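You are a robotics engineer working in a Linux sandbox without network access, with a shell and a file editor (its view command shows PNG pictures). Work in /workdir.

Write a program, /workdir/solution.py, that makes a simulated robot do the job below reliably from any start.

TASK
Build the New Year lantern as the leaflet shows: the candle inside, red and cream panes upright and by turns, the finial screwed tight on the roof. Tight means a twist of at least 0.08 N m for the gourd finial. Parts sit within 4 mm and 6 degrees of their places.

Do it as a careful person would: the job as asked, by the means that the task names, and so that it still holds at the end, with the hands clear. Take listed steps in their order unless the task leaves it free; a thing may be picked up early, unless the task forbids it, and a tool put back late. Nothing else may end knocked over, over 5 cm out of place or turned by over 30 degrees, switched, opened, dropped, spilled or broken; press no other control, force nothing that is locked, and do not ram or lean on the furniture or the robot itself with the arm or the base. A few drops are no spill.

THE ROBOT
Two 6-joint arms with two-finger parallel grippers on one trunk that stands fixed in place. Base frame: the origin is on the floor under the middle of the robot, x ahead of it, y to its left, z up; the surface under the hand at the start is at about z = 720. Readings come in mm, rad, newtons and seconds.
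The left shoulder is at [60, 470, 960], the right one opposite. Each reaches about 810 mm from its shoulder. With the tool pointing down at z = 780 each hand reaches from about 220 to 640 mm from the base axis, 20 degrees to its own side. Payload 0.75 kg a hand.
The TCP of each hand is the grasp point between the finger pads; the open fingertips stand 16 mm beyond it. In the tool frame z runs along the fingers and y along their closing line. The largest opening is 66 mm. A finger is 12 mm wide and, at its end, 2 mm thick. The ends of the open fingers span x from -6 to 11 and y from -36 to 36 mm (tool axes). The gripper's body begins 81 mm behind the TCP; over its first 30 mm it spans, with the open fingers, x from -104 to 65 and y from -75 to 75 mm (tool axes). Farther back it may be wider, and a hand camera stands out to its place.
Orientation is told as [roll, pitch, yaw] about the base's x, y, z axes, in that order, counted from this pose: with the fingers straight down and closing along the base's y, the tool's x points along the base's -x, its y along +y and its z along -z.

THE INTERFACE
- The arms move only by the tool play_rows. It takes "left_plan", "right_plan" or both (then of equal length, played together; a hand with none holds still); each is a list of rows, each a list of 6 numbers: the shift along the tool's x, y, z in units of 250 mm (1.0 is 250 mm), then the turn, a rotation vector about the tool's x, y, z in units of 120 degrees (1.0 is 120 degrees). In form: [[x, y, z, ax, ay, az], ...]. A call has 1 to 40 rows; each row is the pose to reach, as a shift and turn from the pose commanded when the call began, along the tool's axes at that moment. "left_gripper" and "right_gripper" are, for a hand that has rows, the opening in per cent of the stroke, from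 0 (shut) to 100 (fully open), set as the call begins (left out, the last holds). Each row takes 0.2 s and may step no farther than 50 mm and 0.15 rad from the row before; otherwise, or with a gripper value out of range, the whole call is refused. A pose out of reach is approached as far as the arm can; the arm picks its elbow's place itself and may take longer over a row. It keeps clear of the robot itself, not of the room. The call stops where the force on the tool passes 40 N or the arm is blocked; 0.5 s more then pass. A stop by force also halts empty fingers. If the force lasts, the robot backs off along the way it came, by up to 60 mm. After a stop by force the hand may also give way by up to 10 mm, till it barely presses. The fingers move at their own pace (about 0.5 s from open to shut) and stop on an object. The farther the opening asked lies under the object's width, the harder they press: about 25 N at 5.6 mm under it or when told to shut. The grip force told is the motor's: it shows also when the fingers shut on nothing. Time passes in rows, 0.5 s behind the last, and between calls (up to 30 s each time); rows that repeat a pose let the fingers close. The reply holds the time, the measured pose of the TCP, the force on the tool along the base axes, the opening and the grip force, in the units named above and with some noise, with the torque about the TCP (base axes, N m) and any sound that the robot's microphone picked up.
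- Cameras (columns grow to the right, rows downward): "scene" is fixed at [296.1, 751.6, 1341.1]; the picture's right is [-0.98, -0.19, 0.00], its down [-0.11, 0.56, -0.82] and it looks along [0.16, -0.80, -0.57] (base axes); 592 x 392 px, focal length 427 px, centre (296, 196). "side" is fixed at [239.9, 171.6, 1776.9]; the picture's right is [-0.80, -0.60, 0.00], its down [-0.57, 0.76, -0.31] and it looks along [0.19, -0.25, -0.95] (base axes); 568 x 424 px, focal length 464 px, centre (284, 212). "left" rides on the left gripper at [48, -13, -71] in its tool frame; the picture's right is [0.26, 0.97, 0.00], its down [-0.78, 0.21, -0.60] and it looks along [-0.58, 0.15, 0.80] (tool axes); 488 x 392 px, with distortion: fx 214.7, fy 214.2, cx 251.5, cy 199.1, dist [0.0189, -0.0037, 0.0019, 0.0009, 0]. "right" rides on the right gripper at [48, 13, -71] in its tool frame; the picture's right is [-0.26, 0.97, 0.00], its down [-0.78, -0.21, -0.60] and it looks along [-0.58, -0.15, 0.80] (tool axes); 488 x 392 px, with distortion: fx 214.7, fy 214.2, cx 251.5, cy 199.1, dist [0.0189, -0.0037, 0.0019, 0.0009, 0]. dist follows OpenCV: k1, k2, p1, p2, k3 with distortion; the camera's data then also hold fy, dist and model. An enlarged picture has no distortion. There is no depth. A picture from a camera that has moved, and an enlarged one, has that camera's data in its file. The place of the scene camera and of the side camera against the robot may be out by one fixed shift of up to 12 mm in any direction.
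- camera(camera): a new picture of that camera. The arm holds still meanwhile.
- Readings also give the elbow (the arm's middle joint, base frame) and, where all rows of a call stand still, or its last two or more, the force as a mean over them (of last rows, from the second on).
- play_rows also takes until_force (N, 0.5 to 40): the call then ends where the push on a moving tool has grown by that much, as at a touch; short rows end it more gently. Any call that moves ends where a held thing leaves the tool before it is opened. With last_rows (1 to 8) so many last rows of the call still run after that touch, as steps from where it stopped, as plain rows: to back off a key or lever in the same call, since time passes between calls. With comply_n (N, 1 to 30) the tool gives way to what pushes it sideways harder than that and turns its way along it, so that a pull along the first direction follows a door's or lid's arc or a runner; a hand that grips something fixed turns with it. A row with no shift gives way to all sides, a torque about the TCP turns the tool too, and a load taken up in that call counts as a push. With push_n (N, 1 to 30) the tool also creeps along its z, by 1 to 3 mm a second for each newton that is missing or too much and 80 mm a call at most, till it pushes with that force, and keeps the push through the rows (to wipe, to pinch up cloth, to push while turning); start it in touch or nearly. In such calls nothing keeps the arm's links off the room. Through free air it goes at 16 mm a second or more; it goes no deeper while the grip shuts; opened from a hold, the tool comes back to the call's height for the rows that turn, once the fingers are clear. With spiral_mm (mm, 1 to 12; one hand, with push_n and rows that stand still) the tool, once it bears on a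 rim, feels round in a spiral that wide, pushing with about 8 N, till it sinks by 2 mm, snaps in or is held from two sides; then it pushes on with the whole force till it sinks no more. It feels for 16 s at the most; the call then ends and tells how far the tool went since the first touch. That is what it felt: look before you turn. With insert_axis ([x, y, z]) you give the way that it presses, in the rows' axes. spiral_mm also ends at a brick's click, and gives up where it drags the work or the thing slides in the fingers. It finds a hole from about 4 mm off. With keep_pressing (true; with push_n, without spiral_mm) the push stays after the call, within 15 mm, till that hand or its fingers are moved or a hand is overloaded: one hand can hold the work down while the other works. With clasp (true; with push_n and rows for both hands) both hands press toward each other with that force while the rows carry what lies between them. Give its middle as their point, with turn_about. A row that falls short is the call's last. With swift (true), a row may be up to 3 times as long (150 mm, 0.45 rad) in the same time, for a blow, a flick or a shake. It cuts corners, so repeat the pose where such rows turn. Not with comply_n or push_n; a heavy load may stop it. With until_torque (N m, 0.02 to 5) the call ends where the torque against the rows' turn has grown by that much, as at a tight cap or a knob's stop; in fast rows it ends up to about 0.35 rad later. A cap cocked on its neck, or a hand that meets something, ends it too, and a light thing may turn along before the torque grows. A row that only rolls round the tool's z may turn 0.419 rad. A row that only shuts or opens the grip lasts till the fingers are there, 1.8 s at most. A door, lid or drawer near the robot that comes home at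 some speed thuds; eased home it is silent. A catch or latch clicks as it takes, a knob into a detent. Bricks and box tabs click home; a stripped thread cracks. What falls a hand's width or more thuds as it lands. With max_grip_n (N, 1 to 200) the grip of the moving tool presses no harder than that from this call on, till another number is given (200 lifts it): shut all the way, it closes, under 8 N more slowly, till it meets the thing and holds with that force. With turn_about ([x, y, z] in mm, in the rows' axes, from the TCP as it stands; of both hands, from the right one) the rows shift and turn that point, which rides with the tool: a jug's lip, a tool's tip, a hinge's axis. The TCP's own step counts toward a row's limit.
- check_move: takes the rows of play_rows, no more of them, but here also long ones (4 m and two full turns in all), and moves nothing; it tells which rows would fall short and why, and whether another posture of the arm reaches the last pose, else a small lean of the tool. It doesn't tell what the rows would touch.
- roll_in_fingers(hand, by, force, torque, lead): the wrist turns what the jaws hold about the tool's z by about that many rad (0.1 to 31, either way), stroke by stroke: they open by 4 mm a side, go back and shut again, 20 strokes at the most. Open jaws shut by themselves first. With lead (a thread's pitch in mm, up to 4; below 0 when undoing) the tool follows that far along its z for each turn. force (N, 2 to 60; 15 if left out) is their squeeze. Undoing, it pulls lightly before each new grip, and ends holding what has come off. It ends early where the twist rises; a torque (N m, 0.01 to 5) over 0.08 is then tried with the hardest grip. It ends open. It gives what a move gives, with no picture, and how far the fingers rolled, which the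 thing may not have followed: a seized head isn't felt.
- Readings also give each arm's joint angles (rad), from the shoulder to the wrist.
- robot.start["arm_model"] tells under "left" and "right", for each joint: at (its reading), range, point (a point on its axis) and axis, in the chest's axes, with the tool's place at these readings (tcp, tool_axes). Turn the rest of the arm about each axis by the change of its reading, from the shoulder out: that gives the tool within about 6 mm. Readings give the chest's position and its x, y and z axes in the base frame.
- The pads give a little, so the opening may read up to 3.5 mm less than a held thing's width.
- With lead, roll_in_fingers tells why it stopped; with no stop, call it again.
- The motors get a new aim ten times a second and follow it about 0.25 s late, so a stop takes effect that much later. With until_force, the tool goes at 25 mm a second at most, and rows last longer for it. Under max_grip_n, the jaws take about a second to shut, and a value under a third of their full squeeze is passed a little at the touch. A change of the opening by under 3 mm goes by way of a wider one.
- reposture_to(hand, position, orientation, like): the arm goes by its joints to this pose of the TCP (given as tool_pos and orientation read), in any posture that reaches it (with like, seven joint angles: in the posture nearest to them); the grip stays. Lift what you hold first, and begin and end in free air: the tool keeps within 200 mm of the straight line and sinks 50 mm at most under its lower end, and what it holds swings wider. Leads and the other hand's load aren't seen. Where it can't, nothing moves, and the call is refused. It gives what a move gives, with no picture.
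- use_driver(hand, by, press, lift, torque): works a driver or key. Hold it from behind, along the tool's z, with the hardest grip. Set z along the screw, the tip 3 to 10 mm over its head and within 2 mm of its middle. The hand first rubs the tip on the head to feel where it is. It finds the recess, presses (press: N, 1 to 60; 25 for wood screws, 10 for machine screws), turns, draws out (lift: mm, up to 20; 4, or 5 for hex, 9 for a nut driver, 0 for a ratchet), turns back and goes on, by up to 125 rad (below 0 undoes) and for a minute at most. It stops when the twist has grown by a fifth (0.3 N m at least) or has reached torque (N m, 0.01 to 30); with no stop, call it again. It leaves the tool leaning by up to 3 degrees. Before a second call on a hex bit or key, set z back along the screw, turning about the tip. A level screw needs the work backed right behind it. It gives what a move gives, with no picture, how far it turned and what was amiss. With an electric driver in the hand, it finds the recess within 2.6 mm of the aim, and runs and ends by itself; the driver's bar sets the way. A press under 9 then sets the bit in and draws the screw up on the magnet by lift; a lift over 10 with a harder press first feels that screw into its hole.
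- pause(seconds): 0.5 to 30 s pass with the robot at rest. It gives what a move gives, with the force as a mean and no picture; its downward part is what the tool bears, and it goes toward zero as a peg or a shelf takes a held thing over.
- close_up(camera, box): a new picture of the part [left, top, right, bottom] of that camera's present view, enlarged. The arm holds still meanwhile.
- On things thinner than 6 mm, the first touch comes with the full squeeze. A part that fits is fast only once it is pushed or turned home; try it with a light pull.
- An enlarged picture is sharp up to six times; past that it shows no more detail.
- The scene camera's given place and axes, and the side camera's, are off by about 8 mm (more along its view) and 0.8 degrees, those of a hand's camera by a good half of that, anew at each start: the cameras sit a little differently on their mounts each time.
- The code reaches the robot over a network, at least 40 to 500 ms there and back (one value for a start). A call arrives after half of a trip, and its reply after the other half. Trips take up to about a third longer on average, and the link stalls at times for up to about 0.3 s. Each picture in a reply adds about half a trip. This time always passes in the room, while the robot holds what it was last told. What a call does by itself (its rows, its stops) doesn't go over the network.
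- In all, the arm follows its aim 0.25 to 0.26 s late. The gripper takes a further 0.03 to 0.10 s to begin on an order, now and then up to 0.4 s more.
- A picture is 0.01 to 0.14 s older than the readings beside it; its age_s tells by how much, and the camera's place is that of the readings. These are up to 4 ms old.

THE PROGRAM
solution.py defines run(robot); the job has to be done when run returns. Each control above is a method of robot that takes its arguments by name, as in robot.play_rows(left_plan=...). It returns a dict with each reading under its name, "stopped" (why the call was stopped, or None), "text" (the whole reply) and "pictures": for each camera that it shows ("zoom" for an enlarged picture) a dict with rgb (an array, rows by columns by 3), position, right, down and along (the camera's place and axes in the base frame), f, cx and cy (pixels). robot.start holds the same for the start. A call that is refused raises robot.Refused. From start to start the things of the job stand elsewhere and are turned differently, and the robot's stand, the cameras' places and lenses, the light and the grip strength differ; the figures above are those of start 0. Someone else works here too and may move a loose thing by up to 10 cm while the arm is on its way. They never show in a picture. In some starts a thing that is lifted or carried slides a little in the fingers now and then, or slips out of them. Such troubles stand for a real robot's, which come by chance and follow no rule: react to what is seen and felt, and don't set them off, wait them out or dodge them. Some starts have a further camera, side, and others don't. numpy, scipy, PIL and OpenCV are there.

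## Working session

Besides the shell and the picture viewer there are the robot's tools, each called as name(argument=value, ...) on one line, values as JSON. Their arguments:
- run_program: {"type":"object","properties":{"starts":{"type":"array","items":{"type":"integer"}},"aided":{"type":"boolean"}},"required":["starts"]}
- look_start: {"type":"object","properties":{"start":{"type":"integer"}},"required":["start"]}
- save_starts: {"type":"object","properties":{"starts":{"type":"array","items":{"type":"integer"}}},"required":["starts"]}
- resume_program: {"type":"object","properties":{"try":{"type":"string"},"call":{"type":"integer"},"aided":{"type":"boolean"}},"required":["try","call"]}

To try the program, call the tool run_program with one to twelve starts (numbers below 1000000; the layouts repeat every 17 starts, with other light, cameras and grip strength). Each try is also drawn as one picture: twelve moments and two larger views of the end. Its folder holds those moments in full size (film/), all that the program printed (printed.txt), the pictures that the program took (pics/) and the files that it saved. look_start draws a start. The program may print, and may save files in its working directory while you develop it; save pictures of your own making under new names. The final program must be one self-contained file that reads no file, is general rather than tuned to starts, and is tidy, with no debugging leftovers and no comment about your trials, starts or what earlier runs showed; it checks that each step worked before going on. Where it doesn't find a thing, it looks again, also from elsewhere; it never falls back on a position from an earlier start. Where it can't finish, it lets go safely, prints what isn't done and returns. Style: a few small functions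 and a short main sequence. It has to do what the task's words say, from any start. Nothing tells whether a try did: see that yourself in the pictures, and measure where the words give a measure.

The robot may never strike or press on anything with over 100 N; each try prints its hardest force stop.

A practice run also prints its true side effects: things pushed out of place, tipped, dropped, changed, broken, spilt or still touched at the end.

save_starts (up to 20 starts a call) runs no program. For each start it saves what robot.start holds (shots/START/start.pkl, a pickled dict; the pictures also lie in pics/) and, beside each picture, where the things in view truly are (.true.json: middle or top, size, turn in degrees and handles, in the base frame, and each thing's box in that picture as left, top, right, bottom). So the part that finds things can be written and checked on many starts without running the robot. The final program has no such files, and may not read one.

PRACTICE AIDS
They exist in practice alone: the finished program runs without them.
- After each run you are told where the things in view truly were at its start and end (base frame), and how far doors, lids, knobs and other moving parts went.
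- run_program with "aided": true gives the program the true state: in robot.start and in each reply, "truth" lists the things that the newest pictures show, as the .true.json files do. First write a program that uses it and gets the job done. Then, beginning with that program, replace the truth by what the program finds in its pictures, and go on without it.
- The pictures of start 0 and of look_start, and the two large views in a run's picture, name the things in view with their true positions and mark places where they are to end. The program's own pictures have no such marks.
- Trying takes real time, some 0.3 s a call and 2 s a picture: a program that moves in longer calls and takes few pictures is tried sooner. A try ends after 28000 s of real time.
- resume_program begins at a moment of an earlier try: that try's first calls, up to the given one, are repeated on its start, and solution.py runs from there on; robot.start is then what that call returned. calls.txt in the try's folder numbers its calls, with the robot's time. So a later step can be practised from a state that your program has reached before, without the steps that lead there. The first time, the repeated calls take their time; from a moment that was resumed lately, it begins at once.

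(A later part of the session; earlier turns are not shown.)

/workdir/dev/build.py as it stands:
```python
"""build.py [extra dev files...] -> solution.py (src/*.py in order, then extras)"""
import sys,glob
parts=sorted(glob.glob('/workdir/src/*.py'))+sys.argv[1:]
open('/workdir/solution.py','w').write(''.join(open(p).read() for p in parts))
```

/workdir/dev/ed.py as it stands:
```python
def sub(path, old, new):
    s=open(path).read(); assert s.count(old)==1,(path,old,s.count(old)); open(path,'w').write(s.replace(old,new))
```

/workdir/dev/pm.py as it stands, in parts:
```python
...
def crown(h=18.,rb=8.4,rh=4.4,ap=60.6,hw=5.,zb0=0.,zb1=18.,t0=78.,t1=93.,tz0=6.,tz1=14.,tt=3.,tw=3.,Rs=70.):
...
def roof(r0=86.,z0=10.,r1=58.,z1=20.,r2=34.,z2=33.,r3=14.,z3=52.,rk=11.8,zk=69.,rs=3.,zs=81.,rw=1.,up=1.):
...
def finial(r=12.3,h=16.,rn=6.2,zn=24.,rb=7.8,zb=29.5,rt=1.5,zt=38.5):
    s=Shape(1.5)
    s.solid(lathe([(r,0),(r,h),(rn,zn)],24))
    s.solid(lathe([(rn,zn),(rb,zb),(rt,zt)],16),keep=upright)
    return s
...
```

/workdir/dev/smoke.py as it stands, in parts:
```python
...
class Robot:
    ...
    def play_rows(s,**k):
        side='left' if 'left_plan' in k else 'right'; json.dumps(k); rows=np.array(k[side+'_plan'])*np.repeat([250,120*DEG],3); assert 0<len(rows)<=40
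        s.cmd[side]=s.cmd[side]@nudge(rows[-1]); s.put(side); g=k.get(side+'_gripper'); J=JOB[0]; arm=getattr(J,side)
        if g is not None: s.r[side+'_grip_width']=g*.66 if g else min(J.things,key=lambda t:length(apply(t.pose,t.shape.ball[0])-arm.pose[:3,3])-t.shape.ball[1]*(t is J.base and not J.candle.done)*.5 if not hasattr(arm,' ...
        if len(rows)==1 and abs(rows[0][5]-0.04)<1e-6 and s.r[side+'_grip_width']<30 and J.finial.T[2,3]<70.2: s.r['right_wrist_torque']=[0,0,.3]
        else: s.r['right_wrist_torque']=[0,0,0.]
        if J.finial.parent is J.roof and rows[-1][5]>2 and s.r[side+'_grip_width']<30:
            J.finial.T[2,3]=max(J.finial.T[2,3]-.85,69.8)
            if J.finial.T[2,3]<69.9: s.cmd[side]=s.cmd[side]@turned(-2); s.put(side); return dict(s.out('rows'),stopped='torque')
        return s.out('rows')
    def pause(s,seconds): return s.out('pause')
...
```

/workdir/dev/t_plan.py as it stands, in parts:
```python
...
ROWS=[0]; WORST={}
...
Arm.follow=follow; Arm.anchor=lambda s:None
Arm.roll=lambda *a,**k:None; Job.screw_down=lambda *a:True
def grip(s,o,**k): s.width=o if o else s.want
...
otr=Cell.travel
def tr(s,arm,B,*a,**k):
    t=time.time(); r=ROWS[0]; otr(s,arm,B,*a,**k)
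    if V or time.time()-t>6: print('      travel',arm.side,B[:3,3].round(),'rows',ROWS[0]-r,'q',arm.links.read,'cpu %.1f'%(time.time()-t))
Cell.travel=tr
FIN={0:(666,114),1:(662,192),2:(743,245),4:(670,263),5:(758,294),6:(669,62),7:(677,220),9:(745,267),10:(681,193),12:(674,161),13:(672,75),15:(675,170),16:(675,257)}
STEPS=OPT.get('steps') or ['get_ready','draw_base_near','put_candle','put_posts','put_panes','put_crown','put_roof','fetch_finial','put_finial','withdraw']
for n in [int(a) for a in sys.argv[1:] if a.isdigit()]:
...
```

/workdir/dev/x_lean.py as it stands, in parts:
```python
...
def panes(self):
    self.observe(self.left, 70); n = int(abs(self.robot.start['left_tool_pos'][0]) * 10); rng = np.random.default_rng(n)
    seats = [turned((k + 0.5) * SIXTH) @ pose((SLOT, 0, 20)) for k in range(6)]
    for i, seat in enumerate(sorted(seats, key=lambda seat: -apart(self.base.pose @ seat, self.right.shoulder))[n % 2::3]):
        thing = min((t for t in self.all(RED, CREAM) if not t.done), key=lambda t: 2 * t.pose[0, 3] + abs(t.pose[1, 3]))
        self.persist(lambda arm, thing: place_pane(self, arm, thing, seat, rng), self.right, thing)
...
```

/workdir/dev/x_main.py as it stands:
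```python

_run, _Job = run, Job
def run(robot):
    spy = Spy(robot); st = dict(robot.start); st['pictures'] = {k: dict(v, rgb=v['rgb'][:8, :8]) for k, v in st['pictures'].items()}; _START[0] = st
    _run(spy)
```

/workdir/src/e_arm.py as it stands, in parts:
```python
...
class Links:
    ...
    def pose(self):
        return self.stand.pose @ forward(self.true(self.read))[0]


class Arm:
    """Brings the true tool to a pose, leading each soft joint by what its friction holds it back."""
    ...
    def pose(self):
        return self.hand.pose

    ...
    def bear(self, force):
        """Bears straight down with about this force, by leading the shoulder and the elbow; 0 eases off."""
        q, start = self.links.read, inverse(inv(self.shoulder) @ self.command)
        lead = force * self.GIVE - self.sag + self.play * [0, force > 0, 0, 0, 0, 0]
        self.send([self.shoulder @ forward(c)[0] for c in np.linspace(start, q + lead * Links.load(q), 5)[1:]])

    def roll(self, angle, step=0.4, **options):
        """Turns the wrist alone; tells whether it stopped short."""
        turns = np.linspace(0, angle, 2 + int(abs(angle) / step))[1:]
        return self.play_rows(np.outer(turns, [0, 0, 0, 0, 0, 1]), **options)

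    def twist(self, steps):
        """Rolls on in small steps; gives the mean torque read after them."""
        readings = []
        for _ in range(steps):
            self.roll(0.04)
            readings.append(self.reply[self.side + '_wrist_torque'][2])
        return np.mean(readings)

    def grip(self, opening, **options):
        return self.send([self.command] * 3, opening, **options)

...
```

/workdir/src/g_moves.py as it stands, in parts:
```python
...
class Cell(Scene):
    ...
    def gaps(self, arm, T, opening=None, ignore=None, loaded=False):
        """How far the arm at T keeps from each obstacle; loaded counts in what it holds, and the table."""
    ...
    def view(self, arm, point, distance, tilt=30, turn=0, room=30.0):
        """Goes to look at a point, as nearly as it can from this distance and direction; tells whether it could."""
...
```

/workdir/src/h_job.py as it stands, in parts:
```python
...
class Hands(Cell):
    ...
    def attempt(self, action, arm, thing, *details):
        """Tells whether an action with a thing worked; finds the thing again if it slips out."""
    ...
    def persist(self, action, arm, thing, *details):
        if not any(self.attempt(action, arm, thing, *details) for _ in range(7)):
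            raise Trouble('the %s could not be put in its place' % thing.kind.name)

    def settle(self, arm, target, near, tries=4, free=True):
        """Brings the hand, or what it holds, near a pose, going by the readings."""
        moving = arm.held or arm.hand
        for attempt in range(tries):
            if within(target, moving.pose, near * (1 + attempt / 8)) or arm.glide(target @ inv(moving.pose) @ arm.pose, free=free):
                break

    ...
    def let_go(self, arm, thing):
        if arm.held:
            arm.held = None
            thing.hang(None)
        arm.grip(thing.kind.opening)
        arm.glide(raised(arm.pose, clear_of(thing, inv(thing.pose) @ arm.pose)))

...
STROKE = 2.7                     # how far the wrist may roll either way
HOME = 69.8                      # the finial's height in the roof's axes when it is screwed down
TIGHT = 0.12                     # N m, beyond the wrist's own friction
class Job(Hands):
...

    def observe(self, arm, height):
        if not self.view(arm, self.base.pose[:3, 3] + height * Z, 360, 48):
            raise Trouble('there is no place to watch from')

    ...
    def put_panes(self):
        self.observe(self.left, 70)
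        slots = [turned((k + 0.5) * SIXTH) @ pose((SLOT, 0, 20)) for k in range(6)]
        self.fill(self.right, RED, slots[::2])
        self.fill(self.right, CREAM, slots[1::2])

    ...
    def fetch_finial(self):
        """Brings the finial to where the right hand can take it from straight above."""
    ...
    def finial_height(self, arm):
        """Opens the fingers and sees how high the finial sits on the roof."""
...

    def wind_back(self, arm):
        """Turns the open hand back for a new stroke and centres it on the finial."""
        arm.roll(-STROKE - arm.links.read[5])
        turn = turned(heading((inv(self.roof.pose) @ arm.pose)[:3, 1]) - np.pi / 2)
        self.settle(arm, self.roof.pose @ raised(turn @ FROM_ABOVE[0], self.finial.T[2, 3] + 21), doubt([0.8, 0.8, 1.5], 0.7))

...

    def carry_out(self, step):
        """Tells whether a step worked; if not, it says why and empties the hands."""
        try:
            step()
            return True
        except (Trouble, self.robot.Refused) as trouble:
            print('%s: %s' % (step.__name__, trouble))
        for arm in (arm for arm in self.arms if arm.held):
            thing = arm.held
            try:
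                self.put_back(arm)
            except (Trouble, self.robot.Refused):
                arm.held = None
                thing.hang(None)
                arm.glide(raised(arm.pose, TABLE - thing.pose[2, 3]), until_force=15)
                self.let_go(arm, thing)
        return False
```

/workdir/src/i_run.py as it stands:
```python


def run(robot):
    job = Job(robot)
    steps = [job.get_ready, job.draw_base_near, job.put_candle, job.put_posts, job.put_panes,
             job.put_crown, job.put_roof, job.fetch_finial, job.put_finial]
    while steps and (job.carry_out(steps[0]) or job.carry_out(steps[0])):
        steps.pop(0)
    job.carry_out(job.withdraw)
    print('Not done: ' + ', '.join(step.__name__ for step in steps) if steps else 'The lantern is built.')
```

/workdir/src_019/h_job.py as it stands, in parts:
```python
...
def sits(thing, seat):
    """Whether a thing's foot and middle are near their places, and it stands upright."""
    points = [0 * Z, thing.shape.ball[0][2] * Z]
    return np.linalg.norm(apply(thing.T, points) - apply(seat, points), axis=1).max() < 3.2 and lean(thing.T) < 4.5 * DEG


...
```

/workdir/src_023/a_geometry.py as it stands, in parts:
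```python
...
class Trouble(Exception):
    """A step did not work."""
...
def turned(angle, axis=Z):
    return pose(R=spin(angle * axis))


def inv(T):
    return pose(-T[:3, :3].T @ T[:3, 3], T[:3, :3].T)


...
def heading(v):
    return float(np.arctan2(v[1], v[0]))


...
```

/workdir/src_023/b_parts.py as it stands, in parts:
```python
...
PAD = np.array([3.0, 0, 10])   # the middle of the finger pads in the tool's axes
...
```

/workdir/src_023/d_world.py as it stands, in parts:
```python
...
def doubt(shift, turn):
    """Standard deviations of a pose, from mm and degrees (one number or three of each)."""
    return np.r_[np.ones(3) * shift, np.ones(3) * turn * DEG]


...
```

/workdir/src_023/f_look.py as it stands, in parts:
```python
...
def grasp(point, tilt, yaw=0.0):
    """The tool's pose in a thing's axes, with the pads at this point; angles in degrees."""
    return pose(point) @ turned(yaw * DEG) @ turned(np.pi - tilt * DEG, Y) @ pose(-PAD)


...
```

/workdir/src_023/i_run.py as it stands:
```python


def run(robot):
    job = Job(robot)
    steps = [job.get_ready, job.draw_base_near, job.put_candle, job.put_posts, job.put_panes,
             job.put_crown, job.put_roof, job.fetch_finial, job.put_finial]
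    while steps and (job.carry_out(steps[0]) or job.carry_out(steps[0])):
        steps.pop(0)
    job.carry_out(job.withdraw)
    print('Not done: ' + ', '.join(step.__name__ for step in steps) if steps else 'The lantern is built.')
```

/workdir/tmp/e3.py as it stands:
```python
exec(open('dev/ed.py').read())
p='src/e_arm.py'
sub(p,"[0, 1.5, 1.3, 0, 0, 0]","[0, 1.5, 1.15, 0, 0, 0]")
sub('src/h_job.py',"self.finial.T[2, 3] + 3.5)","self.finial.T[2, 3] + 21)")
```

```bash
cd /workdir; cat > tmp/e4.py <<'EOF'
exec(open('dev/ed.py').read())
p='src/e_arm.py'
s=open(p).read(); a=s.index('    def twist(self, steps):'); b=s.index('    def grip(self, opening')
open(p,'w').write(s[:a]+'''    def twist(self):
        """Rolls on a little; gives the mean torque that then stands against it."""
        self.roll(0.03)
        replies = [self.reply] + [self.robot.pause(seconds=0.5) for _ in range(3)]
        return -self.told[:3, 2] @ np.mean([reply[self.side + '_wrist_torque'] for reply in replies], 0)

'''+s[b:])
p='src/h_job.py'
s=open(p).read(); a=s.index('    def wind_back(self, arm):'); b=s.index('    def carry_out(')
open(p,'w').write(s[:a]+'''    def wind_back(self, arm, height):
        """Turns the open hand back for a new stroke and centres it on the finial, the pads this high on it."""
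        arm.roll(-STROKE - arm.links.read[5])
        turn = turned(heading((inv(self.roof.pose) @ arm.pose)[:3, 1]) - np.pi / 2)
        G = grasp((-PAD[0], 0, self.finial.T[2, 3] + height), 0)
        self.settle(arm, self.roof.pose @ turn @ G, doubt([0.8, 0.8, 1.5], 0.7))

    def run_down(self, arm):
        arm.grip(0)
        arm.bear(10)
        arm.roll(STROKE - arm.links.read[5], until_torque=0.1)

    def tighten(self, arm, force):
        """A slow stroke that feels for the seat and goes on there in steps; tells whether the finial got tight."""
        idle = np.mean([arm.twist() for _ in range(4)][1:])
        arm.grip(0)
        arm.bear(0.8 * force)
        if not any(arm.roll(1.6, 0.08, until_torque=0.06) for _ in range(3)):
            return False
        arm.bear(force)
        return any(arm.twist() - idle > TIGHT for _ in range(10))

    def screw_down(self, arm, finial):
        """Turns the finial till it is tight, bearing down on its shoulder so that the posts do not twist into the panes.

        If the fingers slip on the knob, the last strokes take it by the body.
        """
        for height, force in 11 * [(31, 25)] + 4 * [(13, 8)]:
            self.wind_back(arm, height)
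            tight = self.run_down(arm) if finial.T[2, 3] > HOME + 1.6 else self.tighten(arm, force)
            arm.bear(0)
            if self.finial_height(arm) < HOME + 0.8 and tight:
                return True
        return False

    def put_finial(self):
        if self.finial.parent is not self.roof:
            self.fetch_finial()
            self.observe(self.left, 200)
            self.persist(self.start_finial, self.right, self.finial)
        tight = self.attempt(self.screw_down, self.right, self.finial)
        if not tight:
            raise Trouble('the finial does not get tight')
        if not (self.roof.sits() and self.crown.sits()):
            raise Trouble('the roof has shifted')

'''+s[b:])
sub('src/i_run.py','''    steps = [job.get_ready, job.draw_base_near, job.put_candle, job.put_posts, job.put_panes,
             job.put_crown, job.put_roof, job.fetch_finial, job.put_finial]''','''    steps = [job.get_ready, job.draw_base_near, job.put_candle, job.fetch_finial, job.put_posts, job.put_panes,
             job.put_crown, job.put_roof, job.put_finial]''')
EOF
python3 tmp/e4.py; grep -h " grip r 0 " runs/023_start*/log.txt | awk '{print int($10+0.5)}' | sort -n | uniq -c | tr '\n' ' '; echo; grep -c . tmp/p1.txt; grep -i "trouble\|LIMIT\| ok " tmp/p1.txt | cut -c1-200
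```

```text
     15 20      16 21       1 22       8 24      15 25       3 26       3 31      14 32      89 33       7 34 
39
0 ok rows 3050 cpu 21 {'base': 0.4, 'candle': 1.1, 'finial': 3.5, 'post': 0.9, 'red pane': 1.5, 'cream pane': 1.8, 'crown': 0.6, 'roof': 0.1}
1 ok rows 2950 cpu 20 {'base': 1.1, 'candle': 0.6, 'finial': 1.9, 'post': 1.1, 'red pane': 0.9, 'cream pane': 2.1, 'crown': 0.7, 'roof': 0.2}
2 ok rows 3026 cpu 20 {'base': 0.8, 'candle': 0.8, 'finial': 5.4, 'post': 0.9, 'red pane': 1.4, 'cream pane': 1.8, 'crown': 0.8, 'roof': 0.0}
4 ok rows 2948 cpu 21 {'base': 1.1, 'candle': 0.6, 'finial': 1.5, 'post': 1.1, 'red pane': 0.9, 'cream pane': 2.1, 'crown': 0.7, 'roof': 0.0}
5 ok rows 3026 cpu 20 {'base': 0.7, 'candle': 0.8, 'finial': 6.0, 'post': 0.9, 'red pane': 1.5, 'cream pane': 1.8, 'crown': 0.7, 'roof': 0.1}
6 ok rows 3065 cpu 18 {'base': 0.4, 'candle': 1.1, 'finial': 7.2, 'post': 0.9, 'red pane': 1.5, 'cream pane': 1.8, 'crown': 0.8, 'roof': 0.1}
7 ok rows 3031 cpu 19 {'base': 0.6, 'candle': 0.8, 'finial': 1.8, 'post': 0.9, 'red pane': 1.4, 'cream pane': 1.8, 'crown': 0.8, 'roof': 0.1}
9 ok rows 3010 cpu 19 {'base': 0.7, 'candle': 0.8, 'finial': 5.3, 'post': 1.1, 'red pane': 1.6, 'cream pane': 1.1, 'crown': 0.6, 'roof': 0.2}
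10 ok rows 2950 cpu 19 {'base': 1.1, 'candle': 0.6, 'finial': 2.0, 'post': 1.1, 'red pane': 0.9, 'cream pane': 2.1, 'crown': 0.7, 'roof': 0.1}
12 ok rows 3051 cpu 19 {'base': 0.4, 'candle': 1.1, 'finial': 3.3, 'post': 0.9, 'red pane': 1.5, 'cream pane': 1.8, 'crown': 0.6, 'roof': 0.1}
13 ok rows 3032 cpu 18 {'base': 0.8, 'candle': 0.8, 'finial': 6.6, 'post': 0.9, 'red pane': 1.4, 'cream pane': 2.0, 'crown': 0.8, 'roof': 0.1}
15 ok rows 3055 cpu 20 {'base': 0.4, 'candle': 1.2, 'finial': 2.7, 'post': 0.9, 'red pane': 1.6, 'cream pane': 1.8, 'crown': 0.7, 'roof': 0.1}
16 ok rows 2983 cpu 22 {'base': 0.7, 'candle': 0.6, 'finial': 1.5, 'post': 0.9, 'red pane': 1.7, 'cream pane': 1.6, 'crown': 0.8, 'roof': 0.2}
```

```bash
cd /workdir; cat > tmp/e5.py <<'EOF'
exec(open('dev/ed.py').read())
p='src/h_job.py'
sub(p,'''            tight = self.run_down(arm) if finial.T[2, 3] > HOME + 1.6 else self.tighten(arm, force)
            arm.bear(0)
            if self.finial_height(arm) < HOME + 0.8 and tight:
                return True
        return False
''','''            tight = self.tighten(arm, force) if finial.T[2, 3] < HOME + 1.6 else self.run_down(arm)
            arm.bear(0)
            tight = self.finial_height(arm) < HOME + 0.8 and tight
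            if tight:
                break
        self.let_go(arm, finial)
        return tight
''')
sub(p,'''    def run_down(self, arm):
        arm.grip(0)
        arm.bear(10)
        arm.roll(STROKE - arm.links.read[5], until_torque=0.1)
''','''    def run_down(self, arm):
        """A quick stroke, which leaves the finial loose."""
        arm.grip(0)
        arm.bear(10)
        arm.roll(STROKE - arm.links.read[5], until_torque=0.1)
        return False
''')
sub(p,'''        tight = self.attempt(self.screw_down, self.right, self.finial)
        if not tight:
''','''        if not self.attempt(self.screw_down, self.right, self.finial):
''')
sub(p,'''    def observe(self, arm, height):
        if not self.view(arm, self.base.pose[:3, 3] + height * Z, 360, 48):''','''    def observe(self, arm, height, distance=360):
        if not self.view(arm, self.base.pose[:3, 3] + height * Z, distance, 48):''')
sub(p,"self.observe(self.left, 70)","self.observe(self.left, 70, 400)")
sub('dev/t_plan.py',"    t=time.time(); r=ROWS[0]; otr(s,arm,B,*a,**k)\n","    t=time.time(); r=ROWS[0]; otr(s,arm,B,*a,**k)\n    if arm.held: WORST['near '+arm.held.kind.name]=min(WORST.get('near '+arm.held.kind.name,99),s.gaps(arm,B,loaded=True)[-4:-2].min())\n")
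sub('dev/t_plan.py',"Arm.roll=lambda *a,**k:None; Job.screw_down=lambda *a:True","Arm.roll=Arm.bear=lambda *a,**k:None; Job.screw_down=lambda *a:True")
sub('dev/t_plan.py',"'put_candle','put_posts','put_panes','put_crown','put_roof','fetch_finial','put_finial','withdraw']","'put_candle','fetch_finial','put_posts','put_panes','put_crown','put_roof','put_finial','withdraw']")
EOF
python3 tmp/e5.py; python3 dev/t_plan.py 0 1 12 | grep -v "grasp\|travel" | cut -c1-420; python3 dev/t_plan.py -v 1 | grep -A1 "^put_panes\|^put_crown\|^put_roof"
```

```text
0 ok rows 3207 cpu 22 {'base': 0.4, 'candle': 1.1, 'near candle': 27.0, 'finial': 3.5, 'near finial': 32.0, 'post': 0.9, 'near post': 32.0, 'red pane': 0.8, 'near red pane': 32.0, 'cream pane': 1.6, 'near cream pane': 32.0, 'crown': 0.6, 'near crown': 32.0, 'roof': 0.1, 'near roof': 32.0}
1 ok rows 3148 cpu 22 {'base': 1.1, 'candle': 0.6, 'near candle': 26.7, 'finial': 1.9, 'near finial': 23.5, 'post': 1.1, 'near post': 25.8, 'red pane': 0.9, 'near red pane': 32.0, 'cream pane': 0.9, 'near cream pane': 32.0, 'crown': 0.7, 'near crown': 32.0, 'roof': 0.2, 'near roof': 32.0}
12 ok rows 3208 cpu 23 {'base': 0.4, 'candle': 1.1, 'near candle': 27.0, 'finial': 3.3, 'near finial': 23.5, 'post': 0.9, 'near post': 32.0, 'red pane': 0.8, 'near red pane': 32.0, 'cream pane': 1.6, 'near cream pane': 32.0, 'crown': 0.6, 'near crown': 32.0, 'roof': 0.1, 'near roof': 32.0}
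put_panes
      travel left [ 197.  123. 1028.] rows 20 q [-1.21 -0.12  1.94  0.04  0.69 -0.06] cpu 0.0
--
put_crown
      travel right [ 171. -266. 1017.] rows 32 q [ 1.12 -0.78  2.44 -0.09  0.65  0.13] cpu 0.1
--
put_roof
      travel left [ 195.  133. 1038.] rows 28 q [-1.21 -0.24  2.1   0.06  0.45 -0.08] cpu 0.1
```

```bash
cd /workdir; sed -i 's/loaded=True)\[-4:-2\]/loaded=True)[-6:-4]/' dev/t_plan.py; python3 dev/t_plan.py 0 1 12 | grep -v "grasp\|travel" | cut -c1-420
python3 - <<'EOF'
exec(open('/workdir/dev/ed.py').read())
p='/workdir/dev/smoke.py'
sub(p,'''        if len(rows)==1 and abs(rows[0][5]-0.04)<1e-6 and s.r[side+'_grip_width']<30 and J.finial.T[2,3]<70.2:''','''        if len(rows)==1 and abs(rows[0][5]-0.03)<1e-6 and s.r[side+'_grip_width']<30 and J.finial.T[2,3]<70.2:''')
sub(p,"rows[-1][5]>2 and","rows[-1][5]>1.5 and")
sub(p,"J.finial.T[2,3]-.85,69.8)","J.finial.T[2,3]-rows[-1][5]/6.28,69.8)")
sub(p,"s.cmd[side]@turned(-2)","s.cmd[side]@turned(-1)")
EOF
python3 dev/build.py; python3 dev/smoke.py 3
```

```text
0 ok rows 3207 cpu 23 {'base': 0.4, 'candle': 1.1, 'near candle': 25.0, 'finial': 3.5, 'near finial': 25.0, 'post': 0.9, 'near post': 25.0, 'red pane': 0.8, 'near red pane': 25.0, 'cream pane': 1.6, 'near cream pane': 25.0, 'crown': 0.6, 'near crown': 25.0, 'roof': 0.1, 'near roof': 25.0}
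1 ok rows 3148 cpu 22 {'base': 1.1, 'candle': 0.6, 'near candle': 25.0, 'finial': 1.9, 'near finial': 25.0, 'post': 1.1, 'near post': 25.0, 'red pane': 0.9, 'near red pane': 25.0, 'cream pane': 0.9, 'near cream pane': 25.0, 'crown': 0.7, 'near crown': 25.0, 'roof': 0.2, 'near roof': 25.0}
12 ok rows 3208 cpu 23 {'base': 0.4, 'candle': 1.1, 'near candle': 25.0, 'finial': 3.3, 'near finial': 25.0, 'post': 0.9, 'near post': 25.0, 'red pane': 0.8, 'near red pane': 25.0, 'cream pane': 1.6, 'near cream pane': 25.0, 'crown': 0.6, 'near crown': 25.0, 'roof': 0.1, 'near roof': 25.0}
The lantern is built.
{'repo': 3, 'rows': 294, 'pause': 27} [199]
```

```bash
cd /workdir; rm -rf src_028; cp -r src src_028; python3 dev/build.py dev/hooks.py dev/x_main.py; python3 dev/smoke.py 3 | tail -3
```

```text
The lantern is built.
{'repo': 3, 'rows': 294, 'cam': 10, 'pause': 27} [199]
```

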